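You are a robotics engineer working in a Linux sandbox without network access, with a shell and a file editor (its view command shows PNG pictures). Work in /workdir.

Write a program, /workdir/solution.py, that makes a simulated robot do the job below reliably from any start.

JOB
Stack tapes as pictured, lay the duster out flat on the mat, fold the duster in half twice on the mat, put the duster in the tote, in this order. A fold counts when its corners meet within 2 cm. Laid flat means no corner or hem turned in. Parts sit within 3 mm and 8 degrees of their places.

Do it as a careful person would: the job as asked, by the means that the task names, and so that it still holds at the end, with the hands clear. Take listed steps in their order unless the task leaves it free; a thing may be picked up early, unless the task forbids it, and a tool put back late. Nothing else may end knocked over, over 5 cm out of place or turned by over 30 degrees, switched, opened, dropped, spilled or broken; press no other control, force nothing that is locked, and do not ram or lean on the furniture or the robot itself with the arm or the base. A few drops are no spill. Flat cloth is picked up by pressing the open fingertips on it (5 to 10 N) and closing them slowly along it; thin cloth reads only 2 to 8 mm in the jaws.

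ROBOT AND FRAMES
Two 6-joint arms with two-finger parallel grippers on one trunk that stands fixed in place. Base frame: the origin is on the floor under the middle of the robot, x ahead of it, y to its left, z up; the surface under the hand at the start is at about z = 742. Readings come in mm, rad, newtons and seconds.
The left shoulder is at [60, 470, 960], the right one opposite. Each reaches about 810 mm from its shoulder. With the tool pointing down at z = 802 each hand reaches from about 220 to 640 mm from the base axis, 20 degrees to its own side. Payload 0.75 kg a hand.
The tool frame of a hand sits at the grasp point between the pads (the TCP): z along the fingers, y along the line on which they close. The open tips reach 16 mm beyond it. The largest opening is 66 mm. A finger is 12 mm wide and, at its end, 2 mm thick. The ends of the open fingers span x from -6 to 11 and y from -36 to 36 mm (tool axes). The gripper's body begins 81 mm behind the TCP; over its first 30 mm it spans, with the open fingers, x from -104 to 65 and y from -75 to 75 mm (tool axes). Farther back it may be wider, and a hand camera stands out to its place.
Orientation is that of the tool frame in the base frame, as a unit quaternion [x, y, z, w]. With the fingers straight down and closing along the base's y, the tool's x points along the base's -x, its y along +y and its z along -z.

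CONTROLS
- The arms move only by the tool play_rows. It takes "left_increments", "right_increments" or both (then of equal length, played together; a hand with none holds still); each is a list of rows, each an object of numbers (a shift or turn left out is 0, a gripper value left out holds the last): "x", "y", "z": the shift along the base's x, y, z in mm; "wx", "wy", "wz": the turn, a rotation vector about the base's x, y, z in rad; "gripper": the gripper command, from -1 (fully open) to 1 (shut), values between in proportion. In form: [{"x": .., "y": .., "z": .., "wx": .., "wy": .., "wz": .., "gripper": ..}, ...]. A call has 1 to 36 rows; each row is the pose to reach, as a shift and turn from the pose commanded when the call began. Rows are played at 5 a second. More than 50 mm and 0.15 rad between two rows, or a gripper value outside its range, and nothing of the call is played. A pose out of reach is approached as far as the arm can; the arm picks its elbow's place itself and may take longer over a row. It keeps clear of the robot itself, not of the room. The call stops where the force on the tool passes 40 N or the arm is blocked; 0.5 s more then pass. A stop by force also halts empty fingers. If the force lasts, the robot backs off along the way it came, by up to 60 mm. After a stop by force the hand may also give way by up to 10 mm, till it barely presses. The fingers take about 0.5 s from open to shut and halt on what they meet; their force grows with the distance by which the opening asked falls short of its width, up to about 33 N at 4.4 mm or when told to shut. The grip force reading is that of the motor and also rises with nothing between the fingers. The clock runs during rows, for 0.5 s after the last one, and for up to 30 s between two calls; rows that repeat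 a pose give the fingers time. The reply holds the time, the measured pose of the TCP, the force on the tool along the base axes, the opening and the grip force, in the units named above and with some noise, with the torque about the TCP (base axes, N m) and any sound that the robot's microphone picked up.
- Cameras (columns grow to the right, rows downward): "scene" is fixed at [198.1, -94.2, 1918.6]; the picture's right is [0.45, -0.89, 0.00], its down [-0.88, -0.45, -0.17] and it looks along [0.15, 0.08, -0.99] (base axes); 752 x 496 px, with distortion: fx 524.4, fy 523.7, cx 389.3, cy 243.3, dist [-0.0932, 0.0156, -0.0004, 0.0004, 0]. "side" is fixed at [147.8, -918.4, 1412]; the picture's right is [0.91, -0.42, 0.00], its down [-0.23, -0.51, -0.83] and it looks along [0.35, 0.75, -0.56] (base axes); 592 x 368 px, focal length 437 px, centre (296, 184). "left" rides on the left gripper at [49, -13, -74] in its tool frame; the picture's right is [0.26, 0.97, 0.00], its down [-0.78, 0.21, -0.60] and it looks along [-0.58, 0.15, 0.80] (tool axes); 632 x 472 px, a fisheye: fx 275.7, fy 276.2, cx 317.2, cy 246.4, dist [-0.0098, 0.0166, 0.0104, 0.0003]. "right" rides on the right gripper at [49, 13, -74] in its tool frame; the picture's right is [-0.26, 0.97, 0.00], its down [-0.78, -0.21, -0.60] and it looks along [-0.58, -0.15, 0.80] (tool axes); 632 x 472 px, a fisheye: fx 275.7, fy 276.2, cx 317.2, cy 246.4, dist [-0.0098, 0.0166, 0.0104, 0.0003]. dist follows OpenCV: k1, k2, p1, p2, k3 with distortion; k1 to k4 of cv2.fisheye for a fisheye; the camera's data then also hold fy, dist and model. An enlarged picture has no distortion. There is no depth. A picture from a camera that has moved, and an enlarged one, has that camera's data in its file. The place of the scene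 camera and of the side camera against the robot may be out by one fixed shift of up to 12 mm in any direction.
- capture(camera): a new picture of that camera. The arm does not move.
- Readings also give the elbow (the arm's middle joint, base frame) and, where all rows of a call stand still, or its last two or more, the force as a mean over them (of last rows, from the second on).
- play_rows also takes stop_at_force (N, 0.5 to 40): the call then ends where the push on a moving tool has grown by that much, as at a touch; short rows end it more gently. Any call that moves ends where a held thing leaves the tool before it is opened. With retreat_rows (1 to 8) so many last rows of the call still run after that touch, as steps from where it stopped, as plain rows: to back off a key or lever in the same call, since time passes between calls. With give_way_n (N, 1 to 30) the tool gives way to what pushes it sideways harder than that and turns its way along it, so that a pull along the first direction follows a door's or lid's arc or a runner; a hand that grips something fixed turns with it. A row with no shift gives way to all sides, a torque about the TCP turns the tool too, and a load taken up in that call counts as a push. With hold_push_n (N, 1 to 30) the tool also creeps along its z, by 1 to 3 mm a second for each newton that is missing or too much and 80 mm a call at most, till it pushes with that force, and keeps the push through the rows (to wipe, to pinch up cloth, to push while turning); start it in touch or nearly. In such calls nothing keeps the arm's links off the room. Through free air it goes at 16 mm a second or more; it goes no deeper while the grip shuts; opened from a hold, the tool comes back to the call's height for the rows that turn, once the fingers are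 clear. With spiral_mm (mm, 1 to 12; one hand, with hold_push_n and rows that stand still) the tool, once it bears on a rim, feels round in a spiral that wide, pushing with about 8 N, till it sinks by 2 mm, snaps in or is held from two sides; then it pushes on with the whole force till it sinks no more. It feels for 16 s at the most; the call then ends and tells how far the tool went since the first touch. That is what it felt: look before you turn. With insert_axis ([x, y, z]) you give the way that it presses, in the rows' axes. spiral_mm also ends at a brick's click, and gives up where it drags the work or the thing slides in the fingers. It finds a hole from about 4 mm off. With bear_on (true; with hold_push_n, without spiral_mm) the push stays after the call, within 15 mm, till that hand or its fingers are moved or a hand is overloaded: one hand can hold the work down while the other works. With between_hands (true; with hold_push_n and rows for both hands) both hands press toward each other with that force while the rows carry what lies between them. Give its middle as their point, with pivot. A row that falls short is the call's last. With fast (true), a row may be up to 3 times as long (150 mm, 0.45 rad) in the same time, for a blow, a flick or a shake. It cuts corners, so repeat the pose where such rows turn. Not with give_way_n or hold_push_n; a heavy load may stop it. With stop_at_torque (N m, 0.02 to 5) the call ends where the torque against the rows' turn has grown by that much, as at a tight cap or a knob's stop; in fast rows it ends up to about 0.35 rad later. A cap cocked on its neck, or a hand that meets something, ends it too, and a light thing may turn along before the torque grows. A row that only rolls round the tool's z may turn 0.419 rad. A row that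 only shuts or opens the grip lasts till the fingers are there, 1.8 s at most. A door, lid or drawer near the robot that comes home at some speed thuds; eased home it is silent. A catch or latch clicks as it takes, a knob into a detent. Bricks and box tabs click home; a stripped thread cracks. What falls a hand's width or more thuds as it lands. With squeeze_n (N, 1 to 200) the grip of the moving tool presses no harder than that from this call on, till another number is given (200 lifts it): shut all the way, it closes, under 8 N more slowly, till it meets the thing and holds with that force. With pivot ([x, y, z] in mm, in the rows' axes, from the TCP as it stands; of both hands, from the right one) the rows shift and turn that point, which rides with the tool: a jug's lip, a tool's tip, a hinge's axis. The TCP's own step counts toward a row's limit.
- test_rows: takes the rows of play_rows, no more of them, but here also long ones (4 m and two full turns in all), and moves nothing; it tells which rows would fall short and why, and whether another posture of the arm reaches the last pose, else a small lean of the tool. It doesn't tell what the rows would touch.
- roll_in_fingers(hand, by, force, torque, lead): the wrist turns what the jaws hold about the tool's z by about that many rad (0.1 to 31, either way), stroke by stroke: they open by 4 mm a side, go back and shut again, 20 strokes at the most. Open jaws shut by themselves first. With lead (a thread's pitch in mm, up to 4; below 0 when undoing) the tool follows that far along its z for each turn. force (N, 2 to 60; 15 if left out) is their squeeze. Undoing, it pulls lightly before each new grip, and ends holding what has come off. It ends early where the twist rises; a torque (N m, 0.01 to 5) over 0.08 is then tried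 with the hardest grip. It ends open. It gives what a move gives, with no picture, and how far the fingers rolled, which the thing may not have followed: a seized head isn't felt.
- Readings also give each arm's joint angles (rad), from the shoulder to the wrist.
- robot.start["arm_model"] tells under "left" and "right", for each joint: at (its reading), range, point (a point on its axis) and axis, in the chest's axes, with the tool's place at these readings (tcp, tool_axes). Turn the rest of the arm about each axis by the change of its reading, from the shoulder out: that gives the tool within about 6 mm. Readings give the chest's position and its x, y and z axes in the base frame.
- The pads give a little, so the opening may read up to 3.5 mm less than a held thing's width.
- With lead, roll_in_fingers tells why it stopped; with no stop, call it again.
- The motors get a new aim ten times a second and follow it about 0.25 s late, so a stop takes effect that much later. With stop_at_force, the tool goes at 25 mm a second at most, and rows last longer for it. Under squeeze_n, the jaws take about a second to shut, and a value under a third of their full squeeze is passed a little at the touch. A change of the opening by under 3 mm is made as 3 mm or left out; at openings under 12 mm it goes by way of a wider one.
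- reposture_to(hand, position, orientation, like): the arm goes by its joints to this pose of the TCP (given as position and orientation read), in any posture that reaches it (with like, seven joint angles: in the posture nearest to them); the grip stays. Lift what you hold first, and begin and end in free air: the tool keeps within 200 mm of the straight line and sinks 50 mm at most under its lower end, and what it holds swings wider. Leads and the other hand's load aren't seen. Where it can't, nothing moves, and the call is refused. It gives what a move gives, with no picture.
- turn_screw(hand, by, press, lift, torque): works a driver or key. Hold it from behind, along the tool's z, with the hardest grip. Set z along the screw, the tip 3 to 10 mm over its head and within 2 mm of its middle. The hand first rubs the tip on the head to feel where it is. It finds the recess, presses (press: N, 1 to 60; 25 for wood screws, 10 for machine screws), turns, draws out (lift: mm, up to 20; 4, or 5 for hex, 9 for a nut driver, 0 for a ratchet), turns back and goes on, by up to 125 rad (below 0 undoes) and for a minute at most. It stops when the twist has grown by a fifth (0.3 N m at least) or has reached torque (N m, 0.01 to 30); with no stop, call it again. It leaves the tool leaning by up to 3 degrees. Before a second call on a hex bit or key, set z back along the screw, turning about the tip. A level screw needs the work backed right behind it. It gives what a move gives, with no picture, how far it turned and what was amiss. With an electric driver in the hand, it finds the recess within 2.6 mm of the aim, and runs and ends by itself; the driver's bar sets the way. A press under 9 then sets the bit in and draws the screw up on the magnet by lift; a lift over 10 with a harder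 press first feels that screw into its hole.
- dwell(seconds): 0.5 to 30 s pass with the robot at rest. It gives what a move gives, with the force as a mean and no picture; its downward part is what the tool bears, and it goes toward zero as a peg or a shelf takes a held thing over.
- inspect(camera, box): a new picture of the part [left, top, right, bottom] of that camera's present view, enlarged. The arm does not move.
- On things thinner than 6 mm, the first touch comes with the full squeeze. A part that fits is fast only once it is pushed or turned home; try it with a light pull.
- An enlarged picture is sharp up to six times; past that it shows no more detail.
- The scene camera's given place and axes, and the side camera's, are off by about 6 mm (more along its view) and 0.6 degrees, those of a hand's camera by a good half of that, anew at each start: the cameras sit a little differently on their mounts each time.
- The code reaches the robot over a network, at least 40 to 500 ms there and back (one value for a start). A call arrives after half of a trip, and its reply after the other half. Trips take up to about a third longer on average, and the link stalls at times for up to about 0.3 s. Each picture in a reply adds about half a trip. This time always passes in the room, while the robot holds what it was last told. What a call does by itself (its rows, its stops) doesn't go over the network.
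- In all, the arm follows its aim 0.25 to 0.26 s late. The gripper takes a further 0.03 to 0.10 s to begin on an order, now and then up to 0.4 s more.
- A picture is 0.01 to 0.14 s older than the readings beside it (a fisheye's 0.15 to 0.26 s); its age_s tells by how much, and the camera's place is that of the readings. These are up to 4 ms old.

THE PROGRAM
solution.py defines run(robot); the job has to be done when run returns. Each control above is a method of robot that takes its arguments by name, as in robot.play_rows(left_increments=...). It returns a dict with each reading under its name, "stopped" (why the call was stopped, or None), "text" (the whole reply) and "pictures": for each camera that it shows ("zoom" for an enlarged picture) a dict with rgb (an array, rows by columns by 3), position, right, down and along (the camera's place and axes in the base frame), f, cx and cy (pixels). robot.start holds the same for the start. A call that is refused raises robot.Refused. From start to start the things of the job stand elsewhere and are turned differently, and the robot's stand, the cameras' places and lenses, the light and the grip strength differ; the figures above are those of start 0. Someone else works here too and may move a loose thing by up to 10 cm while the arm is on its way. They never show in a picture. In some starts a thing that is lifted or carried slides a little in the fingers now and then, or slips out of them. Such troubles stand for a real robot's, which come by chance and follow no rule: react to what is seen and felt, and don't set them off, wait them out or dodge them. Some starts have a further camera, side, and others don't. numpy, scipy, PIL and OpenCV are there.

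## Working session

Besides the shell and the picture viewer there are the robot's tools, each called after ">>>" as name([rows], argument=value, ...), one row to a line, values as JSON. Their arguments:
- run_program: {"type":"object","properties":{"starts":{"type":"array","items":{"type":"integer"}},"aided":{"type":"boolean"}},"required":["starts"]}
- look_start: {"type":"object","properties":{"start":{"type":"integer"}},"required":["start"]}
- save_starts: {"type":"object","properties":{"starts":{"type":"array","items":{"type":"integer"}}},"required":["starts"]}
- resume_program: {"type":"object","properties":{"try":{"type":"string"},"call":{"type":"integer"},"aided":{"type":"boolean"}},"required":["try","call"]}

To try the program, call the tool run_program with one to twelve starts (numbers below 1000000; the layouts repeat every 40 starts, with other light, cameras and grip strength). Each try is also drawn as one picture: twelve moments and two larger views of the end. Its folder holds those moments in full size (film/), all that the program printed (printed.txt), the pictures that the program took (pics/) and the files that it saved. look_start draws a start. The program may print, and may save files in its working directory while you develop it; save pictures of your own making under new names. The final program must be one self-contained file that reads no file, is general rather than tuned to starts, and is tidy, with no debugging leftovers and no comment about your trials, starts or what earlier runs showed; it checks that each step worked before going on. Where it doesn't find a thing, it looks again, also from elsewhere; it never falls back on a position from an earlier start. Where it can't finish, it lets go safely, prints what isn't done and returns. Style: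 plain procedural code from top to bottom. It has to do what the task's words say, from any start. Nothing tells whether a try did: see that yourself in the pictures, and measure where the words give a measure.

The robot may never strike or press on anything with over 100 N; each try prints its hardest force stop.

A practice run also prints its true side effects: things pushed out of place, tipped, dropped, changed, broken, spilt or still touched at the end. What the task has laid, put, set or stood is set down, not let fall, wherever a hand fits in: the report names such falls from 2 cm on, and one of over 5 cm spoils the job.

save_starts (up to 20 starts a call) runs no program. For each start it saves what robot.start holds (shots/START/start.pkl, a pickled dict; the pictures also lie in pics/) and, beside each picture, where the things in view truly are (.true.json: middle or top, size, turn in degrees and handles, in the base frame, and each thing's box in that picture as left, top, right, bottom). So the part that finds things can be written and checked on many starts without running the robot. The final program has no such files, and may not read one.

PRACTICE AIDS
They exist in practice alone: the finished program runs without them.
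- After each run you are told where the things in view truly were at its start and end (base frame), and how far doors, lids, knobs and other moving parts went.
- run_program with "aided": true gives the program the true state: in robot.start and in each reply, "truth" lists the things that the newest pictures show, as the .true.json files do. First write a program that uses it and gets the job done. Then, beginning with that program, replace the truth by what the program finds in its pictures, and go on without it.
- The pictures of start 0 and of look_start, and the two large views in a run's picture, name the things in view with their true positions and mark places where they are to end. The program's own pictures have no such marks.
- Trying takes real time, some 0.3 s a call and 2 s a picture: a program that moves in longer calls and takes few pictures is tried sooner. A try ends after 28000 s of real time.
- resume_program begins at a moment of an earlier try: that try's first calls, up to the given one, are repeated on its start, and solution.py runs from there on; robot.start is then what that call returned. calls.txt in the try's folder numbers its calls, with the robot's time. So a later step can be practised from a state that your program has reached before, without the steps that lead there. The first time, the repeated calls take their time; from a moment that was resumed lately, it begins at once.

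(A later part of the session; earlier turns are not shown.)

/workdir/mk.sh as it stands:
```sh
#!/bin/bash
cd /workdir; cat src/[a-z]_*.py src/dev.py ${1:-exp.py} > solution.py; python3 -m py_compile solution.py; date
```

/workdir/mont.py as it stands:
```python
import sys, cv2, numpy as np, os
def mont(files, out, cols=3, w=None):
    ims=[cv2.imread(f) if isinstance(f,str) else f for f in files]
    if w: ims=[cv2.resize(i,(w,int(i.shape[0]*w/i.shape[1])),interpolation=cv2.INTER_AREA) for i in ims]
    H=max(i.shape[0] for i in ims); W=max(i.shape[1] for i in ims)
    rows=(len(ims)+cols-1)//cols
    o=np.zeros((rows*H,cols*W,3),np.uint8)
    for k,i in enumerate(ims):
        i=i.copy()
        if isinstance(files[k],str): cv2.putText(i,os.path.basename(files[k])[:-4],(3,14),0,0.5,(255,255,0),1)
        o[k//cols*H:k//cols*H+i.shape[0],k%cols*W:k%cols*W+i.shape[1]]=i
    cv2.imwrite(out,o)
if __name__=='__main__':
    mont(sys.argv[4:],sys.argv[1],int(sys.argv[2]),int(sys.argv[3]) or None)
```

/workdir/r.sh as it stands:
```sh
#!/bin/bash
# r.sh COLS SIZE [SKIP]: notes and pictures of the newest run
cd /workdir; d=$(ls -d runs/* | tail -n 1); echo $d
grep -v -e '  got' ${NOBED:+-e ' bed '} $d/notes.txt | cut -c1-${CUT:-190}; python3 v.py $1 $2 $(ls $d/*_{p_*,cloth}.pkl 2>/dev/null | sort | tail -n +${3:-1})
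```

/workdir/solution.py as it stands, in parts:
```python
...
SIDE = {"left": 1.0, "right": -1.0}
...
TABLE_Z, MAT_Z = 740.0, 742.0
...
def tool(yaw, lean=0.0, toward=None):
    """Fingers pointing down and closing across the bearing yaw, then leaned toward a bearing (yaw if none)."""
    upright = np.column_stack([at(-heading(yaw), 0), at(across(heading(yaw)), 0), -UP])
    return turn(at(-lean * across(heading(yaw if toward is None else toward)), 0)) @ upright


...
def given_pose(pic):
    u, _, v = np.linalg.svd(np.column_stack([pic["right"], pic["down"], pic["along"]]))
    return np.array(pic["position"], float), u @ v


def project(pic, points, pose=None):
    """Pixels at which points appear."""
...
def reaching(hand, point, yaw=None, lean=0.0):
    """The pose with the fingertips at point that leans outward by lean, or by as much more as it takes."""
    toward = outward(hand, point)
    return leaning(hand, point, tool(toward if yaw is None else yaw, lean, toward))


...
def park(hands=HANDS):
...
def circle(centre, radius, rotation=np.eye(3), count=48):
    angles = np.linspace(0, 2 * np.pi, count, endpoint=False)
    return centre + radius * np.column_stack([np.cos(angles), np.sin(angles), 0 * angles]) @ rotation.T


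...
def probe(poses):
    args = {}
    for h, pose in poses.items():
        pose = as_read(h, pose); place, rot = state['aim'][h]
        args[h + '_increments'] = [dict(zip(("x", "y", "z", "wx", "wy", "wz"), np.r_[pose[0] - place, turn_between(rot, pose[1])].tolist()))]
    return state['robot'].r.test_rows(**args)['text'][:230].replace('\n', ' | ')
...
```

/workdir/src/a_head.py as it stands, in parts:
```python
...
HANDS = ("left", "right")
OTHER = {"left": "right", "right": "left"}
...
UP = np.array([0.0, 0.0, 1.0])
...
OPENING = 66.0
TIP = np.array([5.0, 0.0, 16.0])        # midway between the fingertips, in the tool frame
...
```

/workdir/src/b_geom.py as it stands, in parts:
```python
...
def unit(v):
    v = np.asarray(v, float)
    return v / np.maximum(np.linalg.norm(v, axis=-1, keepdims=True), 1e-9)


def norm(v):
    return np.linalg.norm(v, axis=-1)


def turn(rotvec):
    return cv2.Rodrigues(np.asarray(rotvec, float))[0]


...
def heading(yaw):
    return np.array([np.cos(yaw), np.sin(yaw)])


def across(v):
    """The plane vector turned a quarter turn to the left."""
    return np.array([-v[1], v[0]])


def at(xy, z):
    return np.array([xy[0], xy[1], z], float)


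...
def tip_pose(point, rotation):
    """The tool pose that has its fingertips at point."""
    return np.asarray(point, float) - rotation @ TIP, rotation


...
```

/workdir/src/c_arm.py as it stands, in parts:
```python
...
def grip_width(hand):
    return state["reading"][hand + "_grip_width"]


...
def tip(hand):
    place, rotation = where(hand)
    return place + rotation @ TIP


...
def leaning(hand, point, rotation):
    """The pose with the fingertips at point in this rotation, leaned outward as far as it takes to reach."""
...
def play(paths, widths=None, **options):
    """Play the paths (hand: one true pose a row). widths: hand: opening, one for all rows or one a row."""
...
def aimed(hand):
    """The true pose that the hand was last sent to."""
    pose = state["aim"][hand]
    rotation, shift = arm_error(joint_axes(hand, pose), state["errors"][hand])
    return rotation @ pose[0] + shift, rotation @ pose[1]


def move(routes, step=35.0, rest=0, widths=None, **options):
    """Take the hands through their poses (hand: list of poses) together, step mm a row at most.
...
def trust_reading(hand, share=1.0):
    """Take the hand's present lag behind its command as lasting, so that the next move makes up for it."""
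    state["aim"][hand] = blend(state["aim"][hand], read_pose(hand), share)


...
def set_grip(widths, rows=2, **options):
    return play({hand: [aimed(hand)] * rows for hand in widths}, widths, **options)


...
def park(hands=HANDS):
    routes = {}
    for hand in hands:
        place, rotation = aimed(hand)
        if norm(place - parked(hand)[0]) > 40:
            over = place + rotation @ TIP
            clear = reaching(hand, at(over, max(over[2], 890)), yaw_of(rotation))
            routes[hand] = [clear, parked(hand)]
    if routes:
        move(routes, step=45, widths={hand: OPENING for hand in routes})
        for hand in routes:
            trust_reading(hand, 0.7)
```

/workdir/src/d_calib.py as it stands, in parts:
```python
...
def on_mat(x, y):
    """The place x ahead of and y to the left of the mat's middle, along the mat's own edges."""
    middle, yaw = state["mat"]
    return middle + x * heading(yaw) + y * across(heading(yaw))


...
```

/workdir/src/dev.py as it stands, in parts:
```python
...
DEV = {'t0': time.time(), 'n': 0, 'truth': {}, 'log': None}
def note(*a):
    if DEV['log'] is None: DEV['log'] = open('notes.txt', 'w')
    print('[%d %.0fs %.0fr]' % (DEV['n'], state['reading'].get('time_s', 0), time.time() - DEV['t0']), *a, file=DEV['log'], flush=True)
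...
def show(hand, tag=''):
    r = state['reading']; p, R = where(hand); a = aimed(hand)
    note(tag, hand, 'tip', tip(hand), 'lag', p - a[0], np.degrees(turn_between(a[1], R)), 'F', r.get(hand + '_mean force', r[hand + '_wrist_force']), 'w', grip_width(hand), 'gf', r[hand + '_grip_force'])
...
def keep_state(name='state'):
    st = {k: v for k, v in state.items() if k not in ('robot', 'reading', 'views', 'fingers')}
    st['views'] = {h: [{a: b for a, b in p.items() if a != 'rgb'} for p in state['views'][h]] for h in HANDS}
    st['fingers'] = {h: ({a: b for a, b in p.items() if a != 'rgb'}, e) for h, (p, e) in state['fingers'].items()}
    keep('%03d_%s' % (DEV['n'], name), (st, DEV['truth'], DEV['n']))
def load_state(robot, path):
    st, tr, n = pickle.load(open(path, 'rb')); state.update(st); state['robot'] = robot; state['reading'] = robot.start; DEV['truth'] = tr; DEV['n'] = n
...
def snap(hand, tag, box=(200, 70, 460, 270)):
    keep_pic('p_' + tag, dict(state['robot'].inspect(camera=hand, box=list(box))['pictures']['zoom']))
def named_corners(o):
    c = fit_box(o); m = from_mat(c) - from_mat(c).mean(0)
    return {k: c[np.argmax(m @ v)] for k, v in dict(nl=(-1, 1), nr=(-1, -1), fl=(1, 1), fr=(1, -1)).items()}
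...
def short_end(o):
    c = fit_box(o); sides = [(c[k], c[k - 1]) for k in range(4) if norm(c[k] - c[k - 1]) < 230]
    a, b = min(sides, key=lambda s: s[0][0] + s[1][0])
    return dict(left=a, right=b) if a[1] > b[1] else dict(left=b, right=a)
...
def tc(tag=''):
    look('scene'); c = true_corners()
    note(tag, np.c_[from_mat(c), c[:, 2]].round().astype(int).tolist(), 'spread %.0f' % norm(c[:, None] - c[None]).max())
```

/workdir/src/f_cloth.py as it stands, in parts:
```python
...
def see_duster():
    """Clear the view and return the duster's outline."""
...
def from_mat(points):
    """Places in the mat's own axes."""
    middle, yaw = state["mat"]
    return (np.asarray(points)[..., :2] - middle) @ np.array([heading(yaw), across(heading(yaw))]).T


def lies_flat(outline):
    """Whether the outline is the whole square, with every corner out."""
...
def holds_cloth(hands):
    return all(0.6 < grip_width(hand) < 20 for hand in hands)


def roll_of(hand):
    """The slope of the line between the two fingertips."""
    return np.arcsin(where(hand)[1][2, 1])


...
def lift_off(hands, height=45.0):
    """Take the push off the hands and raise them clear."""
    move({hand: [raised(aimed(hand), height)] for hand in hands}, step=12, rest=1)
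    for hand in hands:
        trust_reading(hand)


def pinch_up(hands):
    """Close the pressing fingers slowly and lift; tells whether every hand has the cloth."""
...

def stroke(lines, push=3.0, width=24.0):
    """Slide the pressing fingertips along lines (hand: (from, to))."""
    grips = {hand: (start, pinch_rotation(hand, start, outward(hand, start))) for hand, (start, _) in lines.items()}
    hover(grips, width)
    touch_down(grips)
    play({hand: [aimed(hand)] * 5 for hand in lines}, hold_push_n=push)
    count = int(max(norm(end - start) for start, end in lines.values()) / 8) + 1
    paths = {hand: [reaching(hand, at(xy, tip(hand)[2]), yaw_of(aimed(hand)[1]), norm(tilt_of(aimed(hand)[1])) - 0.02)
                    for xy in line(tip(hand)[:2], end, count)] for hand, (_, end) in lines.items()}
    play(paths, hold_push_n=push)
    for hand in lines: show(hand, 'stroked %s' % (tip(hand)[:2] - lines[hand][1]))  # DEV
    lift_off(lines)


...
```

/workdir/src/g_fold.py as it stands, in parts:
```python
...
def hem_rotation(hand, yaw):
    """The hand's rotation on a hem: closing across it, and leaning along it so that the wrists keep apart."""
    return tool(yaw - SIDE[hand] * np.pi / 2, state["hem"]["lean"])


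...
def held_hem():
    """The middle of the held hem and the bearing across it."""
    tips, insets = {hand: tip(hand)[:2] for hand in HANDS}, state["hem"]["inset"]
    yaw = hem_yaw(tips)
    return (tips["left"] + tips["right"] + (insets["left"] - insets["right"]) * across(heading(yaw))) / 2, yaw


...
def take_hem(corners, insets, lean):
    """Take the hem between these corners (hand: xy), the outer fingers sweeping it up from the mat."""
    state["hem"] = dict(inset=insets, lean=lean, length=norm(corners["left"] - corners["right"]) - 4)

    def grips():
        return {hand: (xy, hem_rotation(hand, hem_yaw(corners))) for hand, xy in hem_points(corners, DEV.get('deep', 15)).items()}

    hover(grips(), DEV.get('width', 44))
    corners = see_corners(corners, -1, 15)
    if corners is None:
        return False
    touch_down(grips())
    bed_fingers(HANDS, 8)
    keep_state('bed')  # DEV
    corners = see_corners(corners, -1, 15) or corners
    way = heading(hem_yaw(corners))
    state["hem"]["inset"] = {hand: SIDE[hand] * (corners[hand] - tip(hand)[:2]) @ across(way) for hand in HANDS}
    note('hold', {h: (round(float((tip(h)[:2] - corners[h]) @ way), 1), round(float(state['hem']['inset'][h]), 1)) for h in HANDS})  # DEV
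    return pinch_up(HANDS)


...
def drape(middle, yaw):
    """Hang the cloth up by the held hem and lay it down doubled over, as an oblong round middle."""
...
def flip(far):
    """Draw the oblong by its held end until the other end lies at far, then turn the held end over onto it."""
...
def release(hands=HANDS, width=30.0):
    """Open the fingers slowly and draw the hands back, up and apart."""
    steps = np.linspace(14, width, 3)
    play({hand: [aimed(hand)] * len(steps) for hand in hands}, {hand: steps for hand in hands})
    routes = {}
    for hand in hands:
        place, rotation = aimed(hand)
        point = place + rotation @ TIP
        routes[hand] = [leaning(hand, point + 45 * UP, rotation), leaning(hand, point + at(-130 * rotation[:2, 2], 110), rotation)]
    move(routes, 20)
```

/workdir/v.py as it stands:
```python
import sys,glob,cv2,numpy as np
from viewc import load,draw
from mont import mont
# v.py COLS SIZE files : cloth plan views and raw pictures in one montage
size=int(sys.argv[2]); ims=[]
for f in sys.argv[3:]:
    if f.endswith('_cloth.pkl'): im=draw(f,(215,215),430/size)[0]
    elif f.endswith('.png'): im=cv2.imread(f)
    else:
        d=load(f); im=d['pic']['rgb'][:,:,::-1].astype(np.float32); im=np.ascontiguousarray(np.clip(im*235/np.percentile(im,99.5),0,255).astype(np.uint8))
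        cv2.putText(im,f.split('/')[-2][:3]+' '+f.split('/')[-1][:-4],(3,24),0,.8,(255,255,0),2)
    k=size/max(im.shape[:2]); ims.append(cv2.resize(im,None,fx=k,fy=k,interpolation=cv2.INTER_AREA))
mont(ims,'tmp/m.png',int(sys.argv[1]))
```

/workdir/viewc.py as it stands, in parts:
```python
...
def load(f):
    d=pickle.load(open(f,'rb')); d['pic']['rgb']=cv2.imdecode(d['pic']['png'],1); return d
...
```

View /workdir/tmp/m.png

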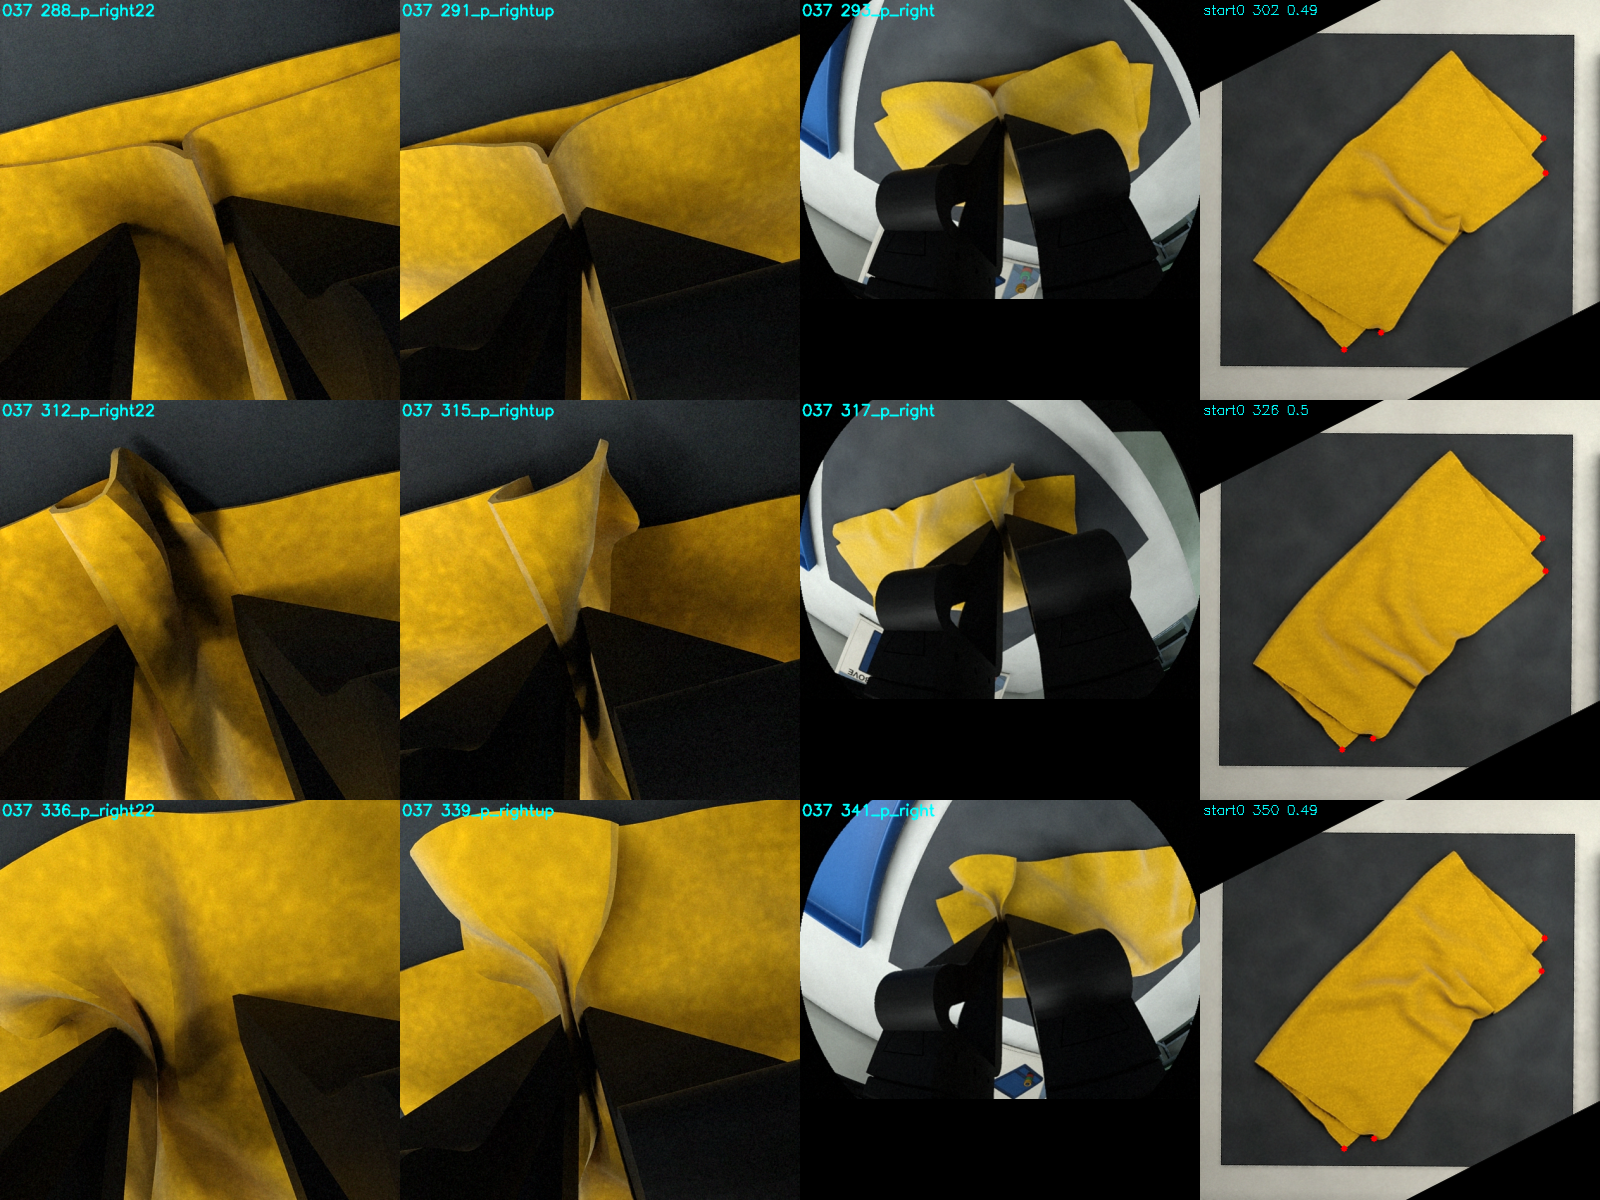

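```bash
cd /workdir; python3 - <<'EOF'
import re
p='src/f_cloth.py'; s=open(p).read()
s=s.replace('''def stroke(lines, push=3.0''','''def sweep_up(inward):
    """With one finger pinning the cloth, the other sweeps its edge up (hand: direction into the cloth); then lift."""
    paths, widths = {}, {}
    count = int(max(map(grip_width, inward)) - 12) // 4
    shares = np.arange(1, count + 1) / count
    for hand, way in inward.items():
        place, rotation = aimed(hand)
        widths[hand] = grip_width(hand) + shares * (12 - grip_width(hand))
        outer = place + rotation @ TIP - grip_width(hand) / 2 * rotation[:, 1] * np.sign(rotation[:2, 1] @ way)
        paths[hand] = []
        for share, width in zip(shares, widths[hand]):
            rolled = turn(at(-DEV.get('roll', 0.15) * share * across(way), 0)) @ rotation
            travel = grip_width(hand) - width + DEV.get('lead', 6) * min(1, 3 * share)
            paths[hand].append(tip_pose(outer + at(travel * way, 0) + width / 2 * rolled[:, 1] * np.sign(rolled[:2, 1] @ way), rolled))
    before = {hand: tip(hand)[:2] + grip_width(hand) / 2 * way for hand, way in inward.items()}  # DEV
    play(paths, widths)
    for hand, way in inward.items(): show(hand, 'swept, pin moved %.1f roll %.1f' % ((tip(hand)[:2] + grip_width(hand) / 2 * way - before[hand]) @ way, np.degrees(roll_of(hand))))  # DEV
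    set_grip({hand: 0 for hand in inward}, 1)
    lift_off(inward)
    for hand in inward: show(hand, 'lifted')  # DEV
    return holds_cloth(inward)


def stroke(lines, push=3.0''')
open(p,'w').write(s)
p='src/g_fold.py'; s=open(p).read()
s=s.replace('state["hem"]["lean"])','state["hem"]["lean"][hand])')
s=s.replace('''    return pinch_up(HANDS)
''','''    return sweep_up({hand: way for hand in HANDS}) if DEV.get('sweep') else pinch_up(HANDS)
''')
s=s.replace('''        routes[hand] = [leaning(hand, point + 45 * UP, rotation), leaning(hand, point + at(-130 * rotation[:2, 2], 110), rotation)]
''','''        away = 45 * unit((point - tip(OTHER[hand]))[:2])
        routes[hand] = [leaning(hand, point + 45 * UP, rotation), leaning(hand, point + at(away - 100 * rotation[:2, 2], 110), rotation)]
''')
open(p,'w').write(s)
p='src/c_arm.py'; s=open(p).read()
s=s.replace('''    if routes:
        move(routes, step=45, widths={hand: OPENING for hand in routes})
        for hand in routes:
            trust_reading(hand, 0.7)
''','''    close = norm(tip("left") - tip("right")) < 420
    for group in [[hand] for hand in sorted(routes, key=lambda hand: tip(hand)[0])] if close else [list(routes)] * bool(routes):
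        move({hand: routes[hand] for hand in group}, step=45, widths={hand: OPENING for hand in group})
        for hand in group:
            trust_reading(hand, 0.7)
''')
open(p,'w').write(s)
EOF
cat > exp.py <<'EOF'
@guarded
def run(robot):
    load_state(robot, '/workdir/runs/022_start0/248_state.pkl')
    c = named_corners(see_duster())
    if not take_hem(dict(left=c['nl'], right=c['nr']), dict(left=12, right=12), dict(left=0, right=0)): return release()
    keep_state('held')
    drape(on_mat(-5, 45), np.radians(88))
    o = see_duster(); lies_flat(o)
    DEV.update(sweep=True, width=38, deep=9)
    ok = take_hem(short_end(o), dict(left=10, right=12), dict(left=0.68, right=0.36))
    note(ok); tc('held')
    for h in HANDS: snap(h, h, (230, 110, 430, 260))
    keep_state('held')
    mid, yaw = held_hem()
    if ok: flip(mid + (25 - from_mat(mid)[0]) / np.cos(yaw) * heading(yaw))
    else: release()
    o = see_duster(); lies_flat(o); tc()
EOF
./mk.sh; python3 -c "
import pickle;d=pickle.load(open('shots/0/start.pkl','rb'));print(d['arm_model']['left']['range'],d['arm_model']['right']['range'])"
```

```text
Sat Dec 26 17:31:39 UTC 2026
[[-3.05433, 3.05433], [-1.81514, 1.22173], [0.0, 0.0], [0.03491, 3.10669], [-3.05433, 3.05433], [-1.8326, 2.19911], [-3.05433, 3.05433]] [[-3.05433, 3.05433], [-1.81514, 1.22173], [0.0, 0.0], [0.03491, 3.10669], [-3.05433, 3.05433], [-1.8326, 2.19911], [-3.05433, 3.05433]]
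```

>>> resume_program(try="022_start0", call=248, aided=true)

```text
start 0: the program ran to its end; ended at 497 s after 61 calls; force stops 3, the hardest at 50 N; side effects: duster is still touched; picture: runs/038_start0/film.png
truly, at the start (base frame, mm): black tape roll middle [372.0, 129.0, 749.0], turned 34.0 degrees; red tape roll middle [277.0, 145.0, 749.0], turned 92.0 degrees; green tape roll middle [330.0, 399.0, 749.0], turned 91.0 degrees; yellow tape roll middle [356.0, 279.0, 749.0], turned -162.0 degrees; duster middle [538.0, 201.0, 758.0], its own corners [[592.0, 240.0, 741.0], [631.0, 174.0, 754.0], [463.0, 193.0, 741.0], [465.0, 296.0, 741.0]], 26% lying open; mat top [418.0, -118.0, 742.0], turned -90.0 degrees; tote top [463.0, -453.0, 744.0], turned -90.0 degrees
truly, at the end (base frame, mm): black tape roll middle [303.0, -454.0, 753.0], turned -43.0 degrees; red tape roll middle [302.0, -454.0, 772.0], turned 24.0 degrees; green tape roll middle [303.0, -453.0, 791.0], turned -19.0 degrees; yellow tape roll middle [303.0, -452.0, 810.0], turned 106.0 degrees; duster middle [424.0, -70.0, 745.0], its own corners [[583.0, -118.0, 748.0], [582.0, -102.0, 743.0], [282.0, -152.0, 748.0], [279.0, -157.0, 743.0]], 49% lying open; mat top [418.0, -118.0, 742.0], turned -90.0 degrees; tote top [463.0, -453.0, 744.0], turned -90.0 degrees; tote middle [418.0, -453.0, 782.0], turned -90.0 degrees; wire hank middle [295.0, -931.0, 753.0], turned 90.0 degrees
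```

```bash
cd /workdir; NOBED=1 ./r.sh 5 320 6
```

```text
runs/038_start0
[250 403s 2r] cloth open 0.98 0.98 [[-142, -141, 743], [162, -139, 750], [152, 168, 743], [-158, 166, 743]]
[252 408s 6r] corner left [ 0.8 -5.9]
[253 408s 7r] corner right [2.2 1.8]
[256 412s 11r] near [ 0.5 -1.4  2.7] left tip [277.2  30.4 744.7] lag [ 0.5 -1.5  1.7] [ 0.  -0.3  0.2] F [-3.9, 7.4, 7.3] w 43.6 gf 0.1
[256 412s 11r] near [-1.4 -0.2  3.6] right tip [ 282.  -256.2  745.6] lag [-1.3 -0.2  2.6] [-0.1  0.2 -0.2] F [-5.8, -4.7, 15.2] w 43.6 gf 0.0
[262 419s 26r] corner left [-0.1 -0.7]
[263 419s 28r] corner right [ 0.  -0.2]
[263 419s 28r] hold {'left': (17.1, 15.4), 'right': (14.3, 11.9)}
[264 422s 36r] shut left tip [284.3  27.4 744.6] lag [ 5.4 -0.2  0.5] [-0.7 -0.6  0. ] F [2.07, -1.97, 8.25] w 2.2 gf 33.4
[264 422s 36r] shut right tip [ 287.  -255.   745.7] lag [4.2 1.3 1. ] [ 0.2 -0.1  0. ] F [-0.54, -1.88, 6.1] w 2.2 gf 33.0
[265 424s 40r] lifted left tip [275.6  33.6 771. ] lag [ 0. -0.  0.] [-0.  0. -0.] F [0.4, -2.2, -5.6] w 1.8 gf 33.0
[265 424s 40r] lifted right tip [ 282.  -257.9  780.2] lag [0. 0. 0.] [-0.  0.  0.] F [-1.1, 0.9, -4.2] w 2.2 gf 33.1
[266 430s 57r] top left tip [ 271.8 -166.4 1074.6] lag [ 2.3 -7.8  8. ] [ 2.3 -1.   1.3] F [-2.0, 6.87, -1.54] w 1.8 gf 32.7
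[266 430s 57r] top right tip [ 560.6 -165.6 1068.5] lag [3.8 3.5 1.8] [0.8 2.  0.2] F [-2.24, -1.46, 0.4] w 2.2 gf 33.4
[269 436s 76r] corner left [ -6.4 -21.1]
[270 436s 77r] corner right [ 46.7 -18.3]
[273 441s 90r] low [ 0.6  0.1 -2.2] left tip [ 287.5 -137.3  754.8] lag [-0.2  0.4 -2.2] [0.3 0.2 0.7] F [3.7, -8.6, 2.0] w 1.8 gf 32.9
[274 441s 91r] low [ 2.3 -1.6  1.5] right tip [576.4 -96.9 758.5] lag [1.2 2.4 1.5] [ 0.2 -0.2  0.2] F [3.5, 4.0, 1.4] w 2.2 gf 32.9
[281 456s 110r] cloth open 0.48 0.48 [[165, 2, 750], [164, 16, 743], [-141, -35, 744], [-139, -44, 743]]
[281 456s 110r] flat? open 0.479 sides [317.9 164.2 315.4 139.7] gaps [6.  7.9 2.5 3.9] stray 5.8 at [[-157.0, 112.0], [-143.0, -52.0], [168.0, 2.0], [159.0, 142.0]]
[283 460s 114r] corner left [-0.6 -5.2]
[284 460s 115r] corner right [0.7 5.3]
[287 463s 119r] said: left hand out of reach, approached as far as the arm can: row 1 (row 1: the arm would meet the robot's body; short by 7.0 mm and 0.035 rad)
[287 464s 119r] near [-10.5  -4.9  14.7] left tip [261.7 -28.7 756.7] lag [0. 0. 0.] [0. 0. 0.] F [-1.4, 2.2, 3.5] w 37.8 gf 0.1
[287 464s 119r] near [0.7 2.6 9.8] right tip [ 285.  -152.4  751.8] lag [0. 0. 0.] [0. 0. 0.] F [-0.8, -0.7, 3.1] w 38.2 gf 0.0
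[296 474s 147r] corner left [ 5.8 27.7]
[296 474s 147r] hold {'left': (7.2, 16.9), 'right': (11.4, 14.4)}
[297 474s 151r] stopped: stopped in row 5 (left hand): the force on the tool passed its limit at 46 N (the readings are from after the stop) (hand on the robot's body); the commanded pose is
[297 476s 151r] swept, pin moved 10.3 roll 7.0 left tip [274.3 -28.6 736.3] lag [0. 0. 0.] [0. 0. 0.] F [-0.5, 0.4, 0.8] w 55.4 gf 0.1
[297 476s 151r] swept, pin moved 1.0 roll -4.0 right tip [ 297.3 -150.6  746.7] lag [0. 0. 0.] [0. 0. 0.] F [-0.8, -0.5, 1.6] w 17.3 gf 0.4
[299 477s 157r] stopped: stopped in row 3 (left hand): the force on the tool passed its limit at 50 N (the readings are from after the stop) (hand on the robot's body); the commanded pose is
[299 479s 157r] lifted left tip [270.2 -30.4 736.2] lag [0. 0. 0.] [0. 0. 0.] F [13.8, -1.2, 0.7] w 40.0 gf 33.1
[299 479s 157r] lifted right tip [ 297.7 -151.7  756.1] lag [0. 0. 0.] [0. 0. 0.] F [0.1, -1.3, 2.5] w 2.5 gf 9.3
[299 479s 157r] False
[300 479s 158r] held [[165, 0, 747], [164, 16, 743], [-122, -34, 753], [-122, -40, 759]] spread 292
[304 490s 184r] stopped: stopped in row 3 (left hand): the force on the tool passed its limit at 50 N (the readings are from after the stop) (hand on the robot's body); the commanded pose is
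[305 491s 186r] said: left hand out of reach, approached as far as the arm can: row 1 (row 1: the arm can't take that pose from this posture; short by 7.0 mm and 0.035 rad)
[308 496s 198r] cloth open 0.47 0.49 [[165, 0, 748], [164, 16, 743], [-136, -34, 748], [-139, -39, 743]]
[308 496s 198r] flat? open 0.473 sides [312.5 168.7 318.7 141. ] gaps [19.5 14.1  2.8  3.9] stray 28.6 at [[-152.0, 112.0], [-145.0, -56.0], [168.0, 1.0], [159.0, 141.0]]
[309 496s 199r]  [[165, 0, 748], [164, 16, 743], [-136, -34, 748], [-139, -39, 743]] spread 308
```

View /workdir/tmp/m.png

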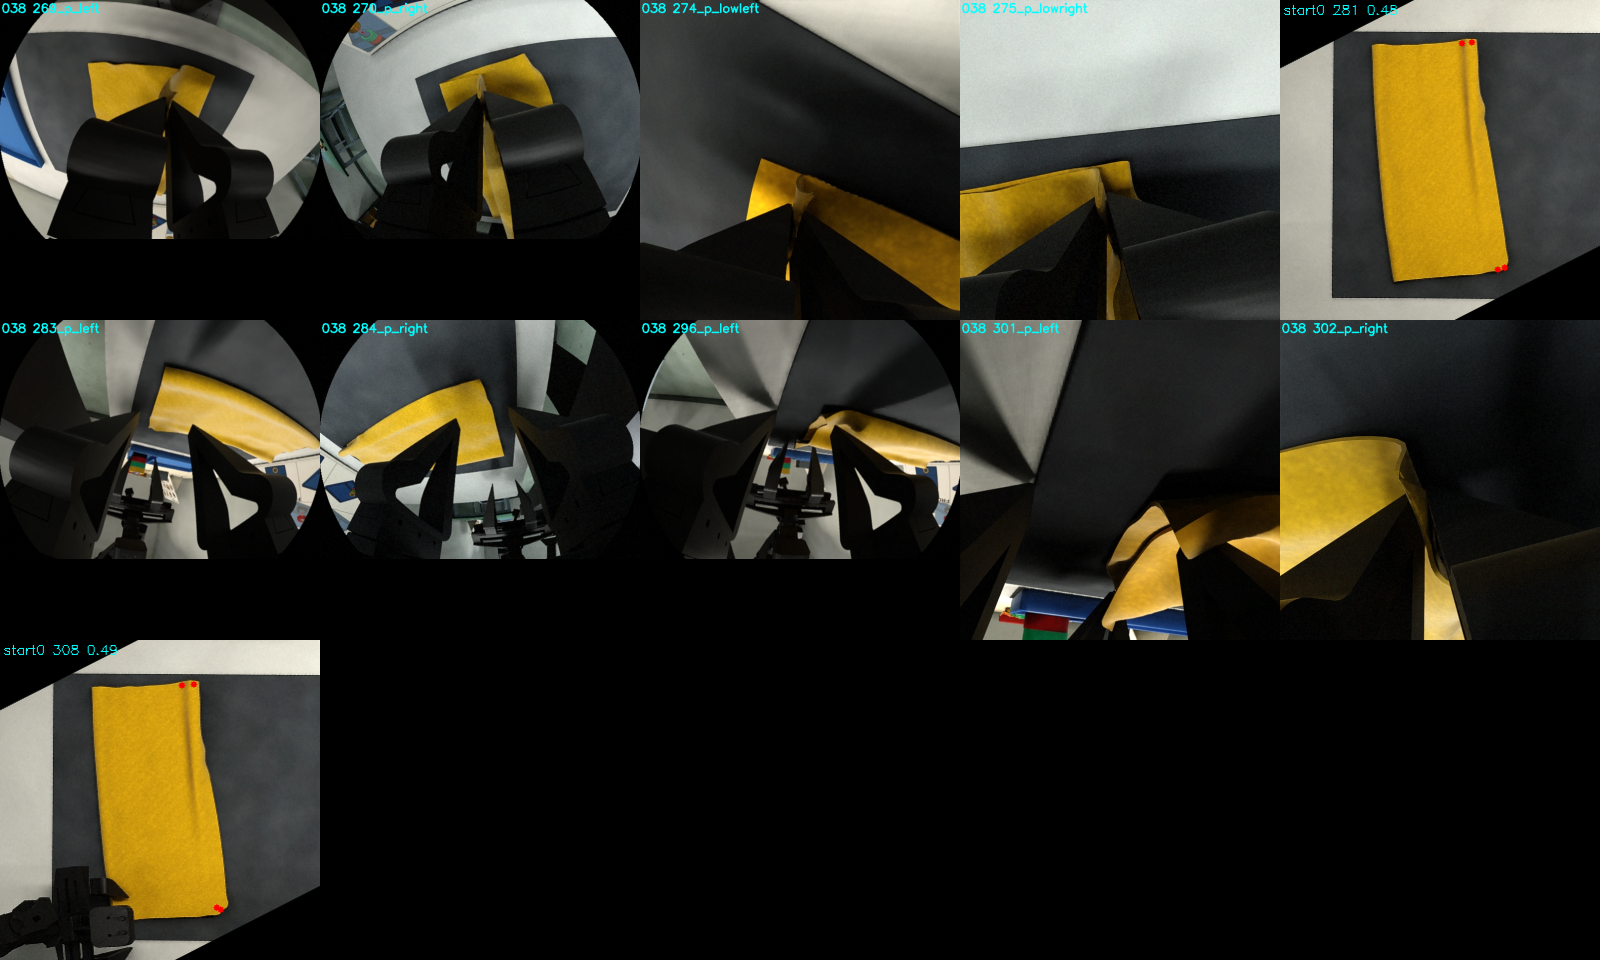

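```bash
cd /workdir; ls runs/038_start0/film; python3 mont.py tmp/m.png 2 800 start0/pics/000_side.png $(ls runs/038_start0/film/* | tail -n 3)
```

```text
00_403s.png
01_404s.png
02_404s.png
03_430s.png
04_456s.png
05_456s.png
06_456s.png
07_479s.png
08_496s.png
09_497s.png
10_497s.png
11_497s.png
```

View /workdir/tmp/m.png

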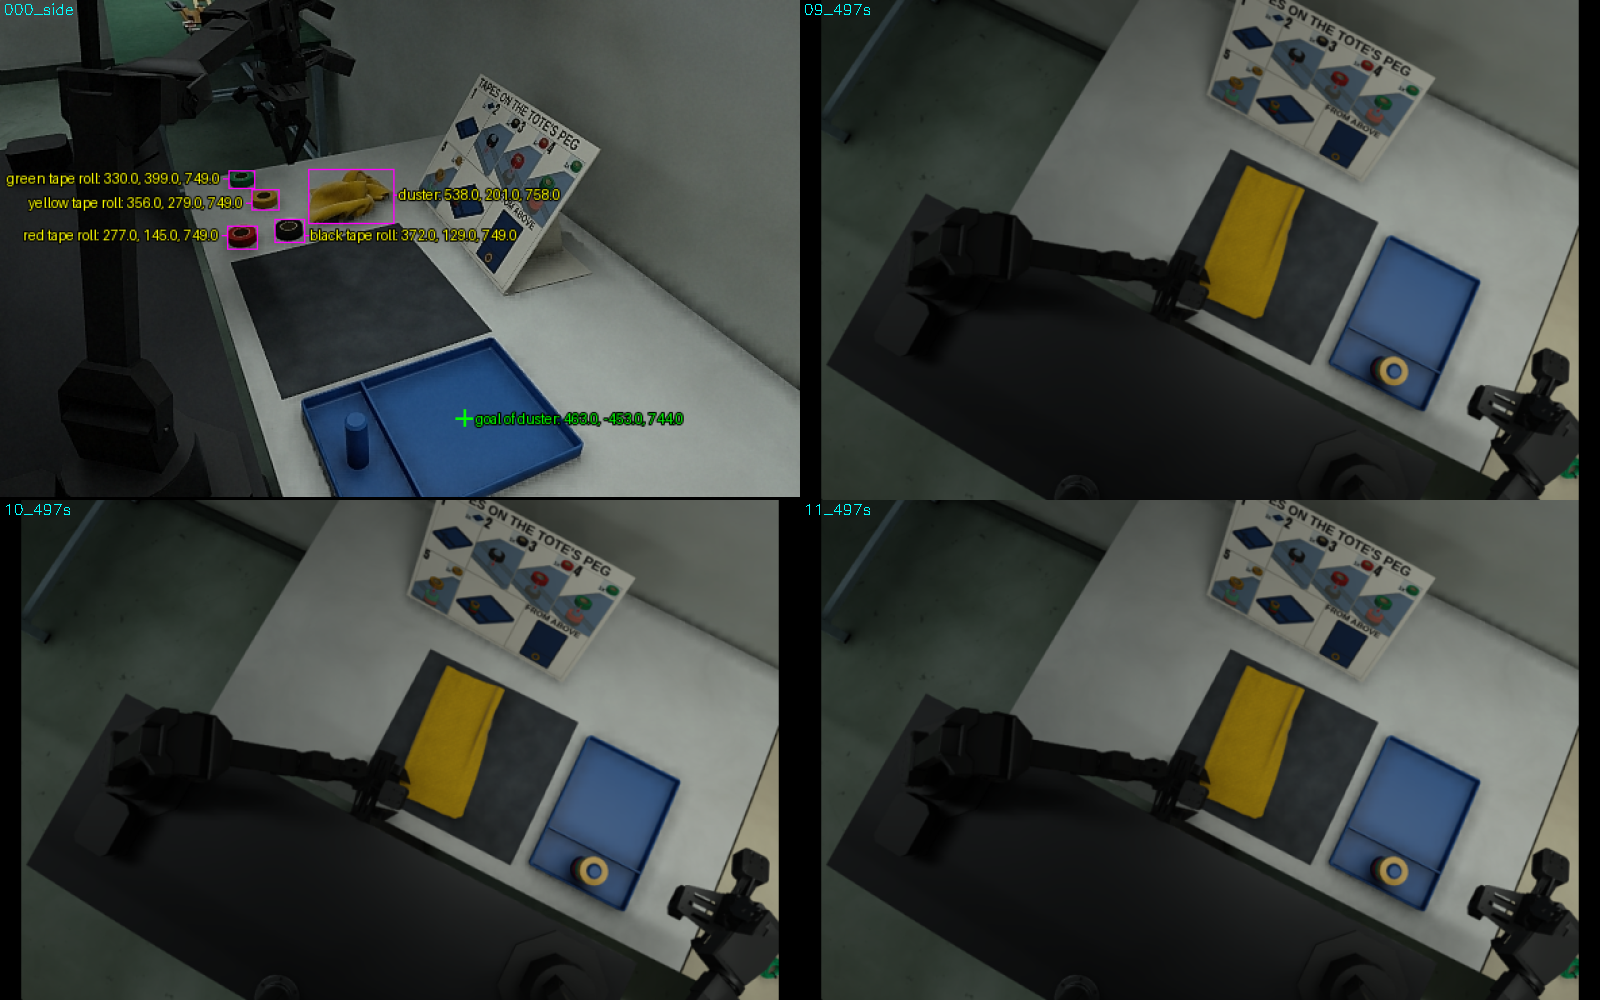

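```bash
cd /workdir; python3 - <<'EOF'
import pickle,numpy as np,cv2
import solution as s
from mont import mont
d=pickle.load(open('shots/0/start.pkl','rb'))
ims=[]
for cam in ('scene','side'):
    p=dict(d['pictures'][cam]); p['pose']=s.given_pose(p)
    im=np.clip((p['rgb'][:,:,::-1]/255.)**0.45*255,0,255).astype(np.uint8); im=cv2.resize(im,None,fx=1.5,fy=1.5)
    for x,z,c in ((180,800,(0,0,255)),(200,800,(0,255,0)),(180,760,(255,0,0)),(180,840,(0,255,255))):
        for q in s.project(p,np.array([[x,y,z] for y in range(-500,501,40)],float)): cv2.circle(im,tuple(int(v*1.5) for v in q),1,c,-1)
    ims.append(im)
mont(ims,'tmp/m.png',2)
EOF
cat > exp.py <<'EOF'
@guarded
def run(robot):
    load_state(robot, '/workdir/runs/022_start0/248_state.pkl')
    for h in HANDS:
        y = -20 if h == 'left' else -150
        move({h: [reaching(h, np.array([330., y, 900]), -SIDE[h] * np.pi / 2)]}, step=45, widths={h: 40})
        for lean in (0.0, 0.35, 0.55, 0.7):
            for roll in (0, 0.15):
                for z in (0, 40, 90):
                    rot = turn((0, -roll, 0)) @ tool(-SIDE[h] * np.pi / 2, lean)
                    lo, hi = 200., 330.
                    for _ in range(5):
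                        x = (lo + hi) / 2; t = probe({h: tip_pose((x, y, MAT_Z + z), rot)})
                        if 'short' in t: lo = x; why = t
                        else: hi = x
                    note(h, lean, roll, z, round(hi), why[30:110] if lo > 200 else '')
        park([h])
EOF
./mk.sh
```

```text
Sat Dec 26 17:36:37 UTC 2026
```

View /workdir/tmp/m.png

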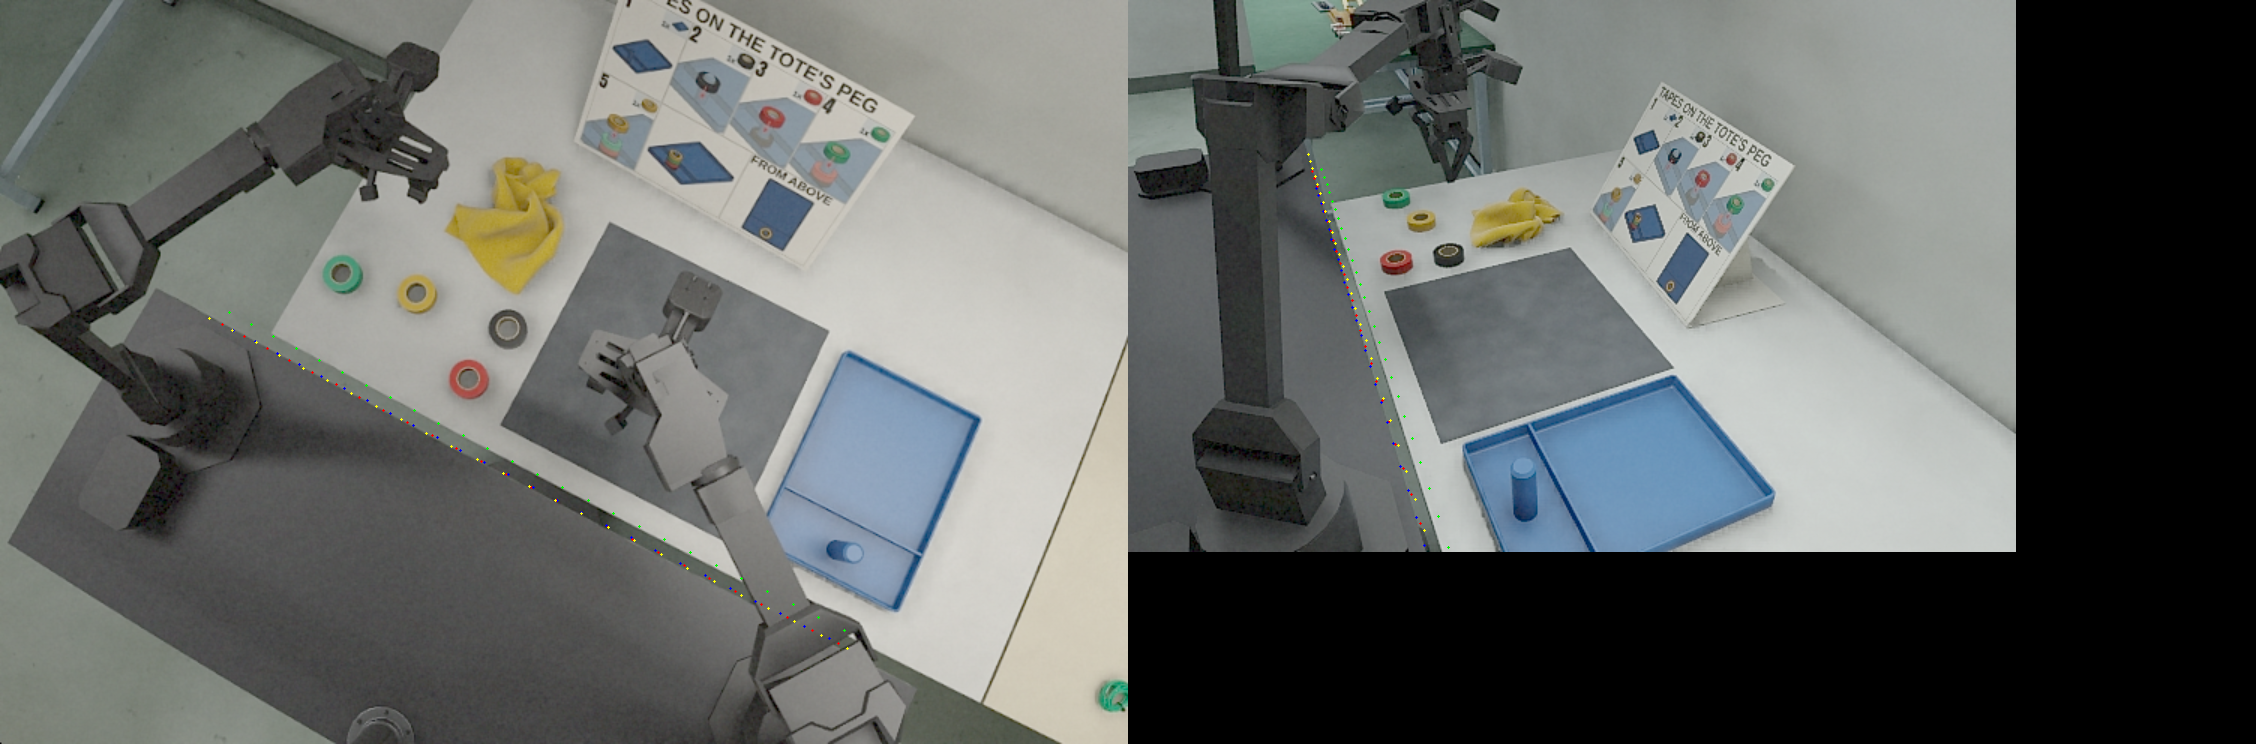

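>>> resume_program(try="022_start0", call=248, aided=true)

```text
start 0: the program ran to its end; ended at 441 s after 244 calls; force stops 0; side effects: none; picture: runs/039_start0/film.png
truly, at the start (base frame, mm): black tape roll middle [372.0, 129.0, 749.0], turned 34.0 degrees; red tape roll middle [277.0, 145.0, 749.0], turned 92.0 degrees; green tape roll middle [330.0, 399.0, 749.0], turned 91.0 degrees; yellow tape roll middle [356.0, 279.0, 749.0], turned -162.0 degrees; duster middle [538.0, 201.0, 758.0], its own corners [[592.0, 240.0, 741.0], [631.0, 174.0, 754.0], [463.0, 193.0, 741.0], [465.0, 296.0, 741.0]], 26% lying open; mat top [418.0, -118.0, 742.0], turned -90.0 degrees; tote top [463.0, -453.0, 744.0], turned -90.0 degrees
truly, at the end (base frame, mm): black tape roll middle [303.0, -454.0, 753.0], turned -43.0 degrees; red tape roll middle [302.0, -454.0, 772.0], turned 24.0 degrees; green tape roll middle [303.0, -453.0, 791.0], turned -19.0 degrees; yellow tape roll middle [303.0, -452.0, 810.0], turned 106.0 degrees; duster middle [417.0, -106.0, 744.0], its own corners [[276.0, -259.0, 743.0], [580.0, -257.0, 750.0], [570.0, 50.0, 743.0], [260.0, 48.0, 743.0]], 98% lying open; mat top [418.0, -118.0, 742.0], turned -90.0 degrees; tote top [463.0, -453.0, 744.0], turned -90.0 degrees; tote middle [418.0, -453.0, 782.0], turned -90.0 degrees; wire hank middle [295.0, -931.0, 753.0], turned 90.0 degrees
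```

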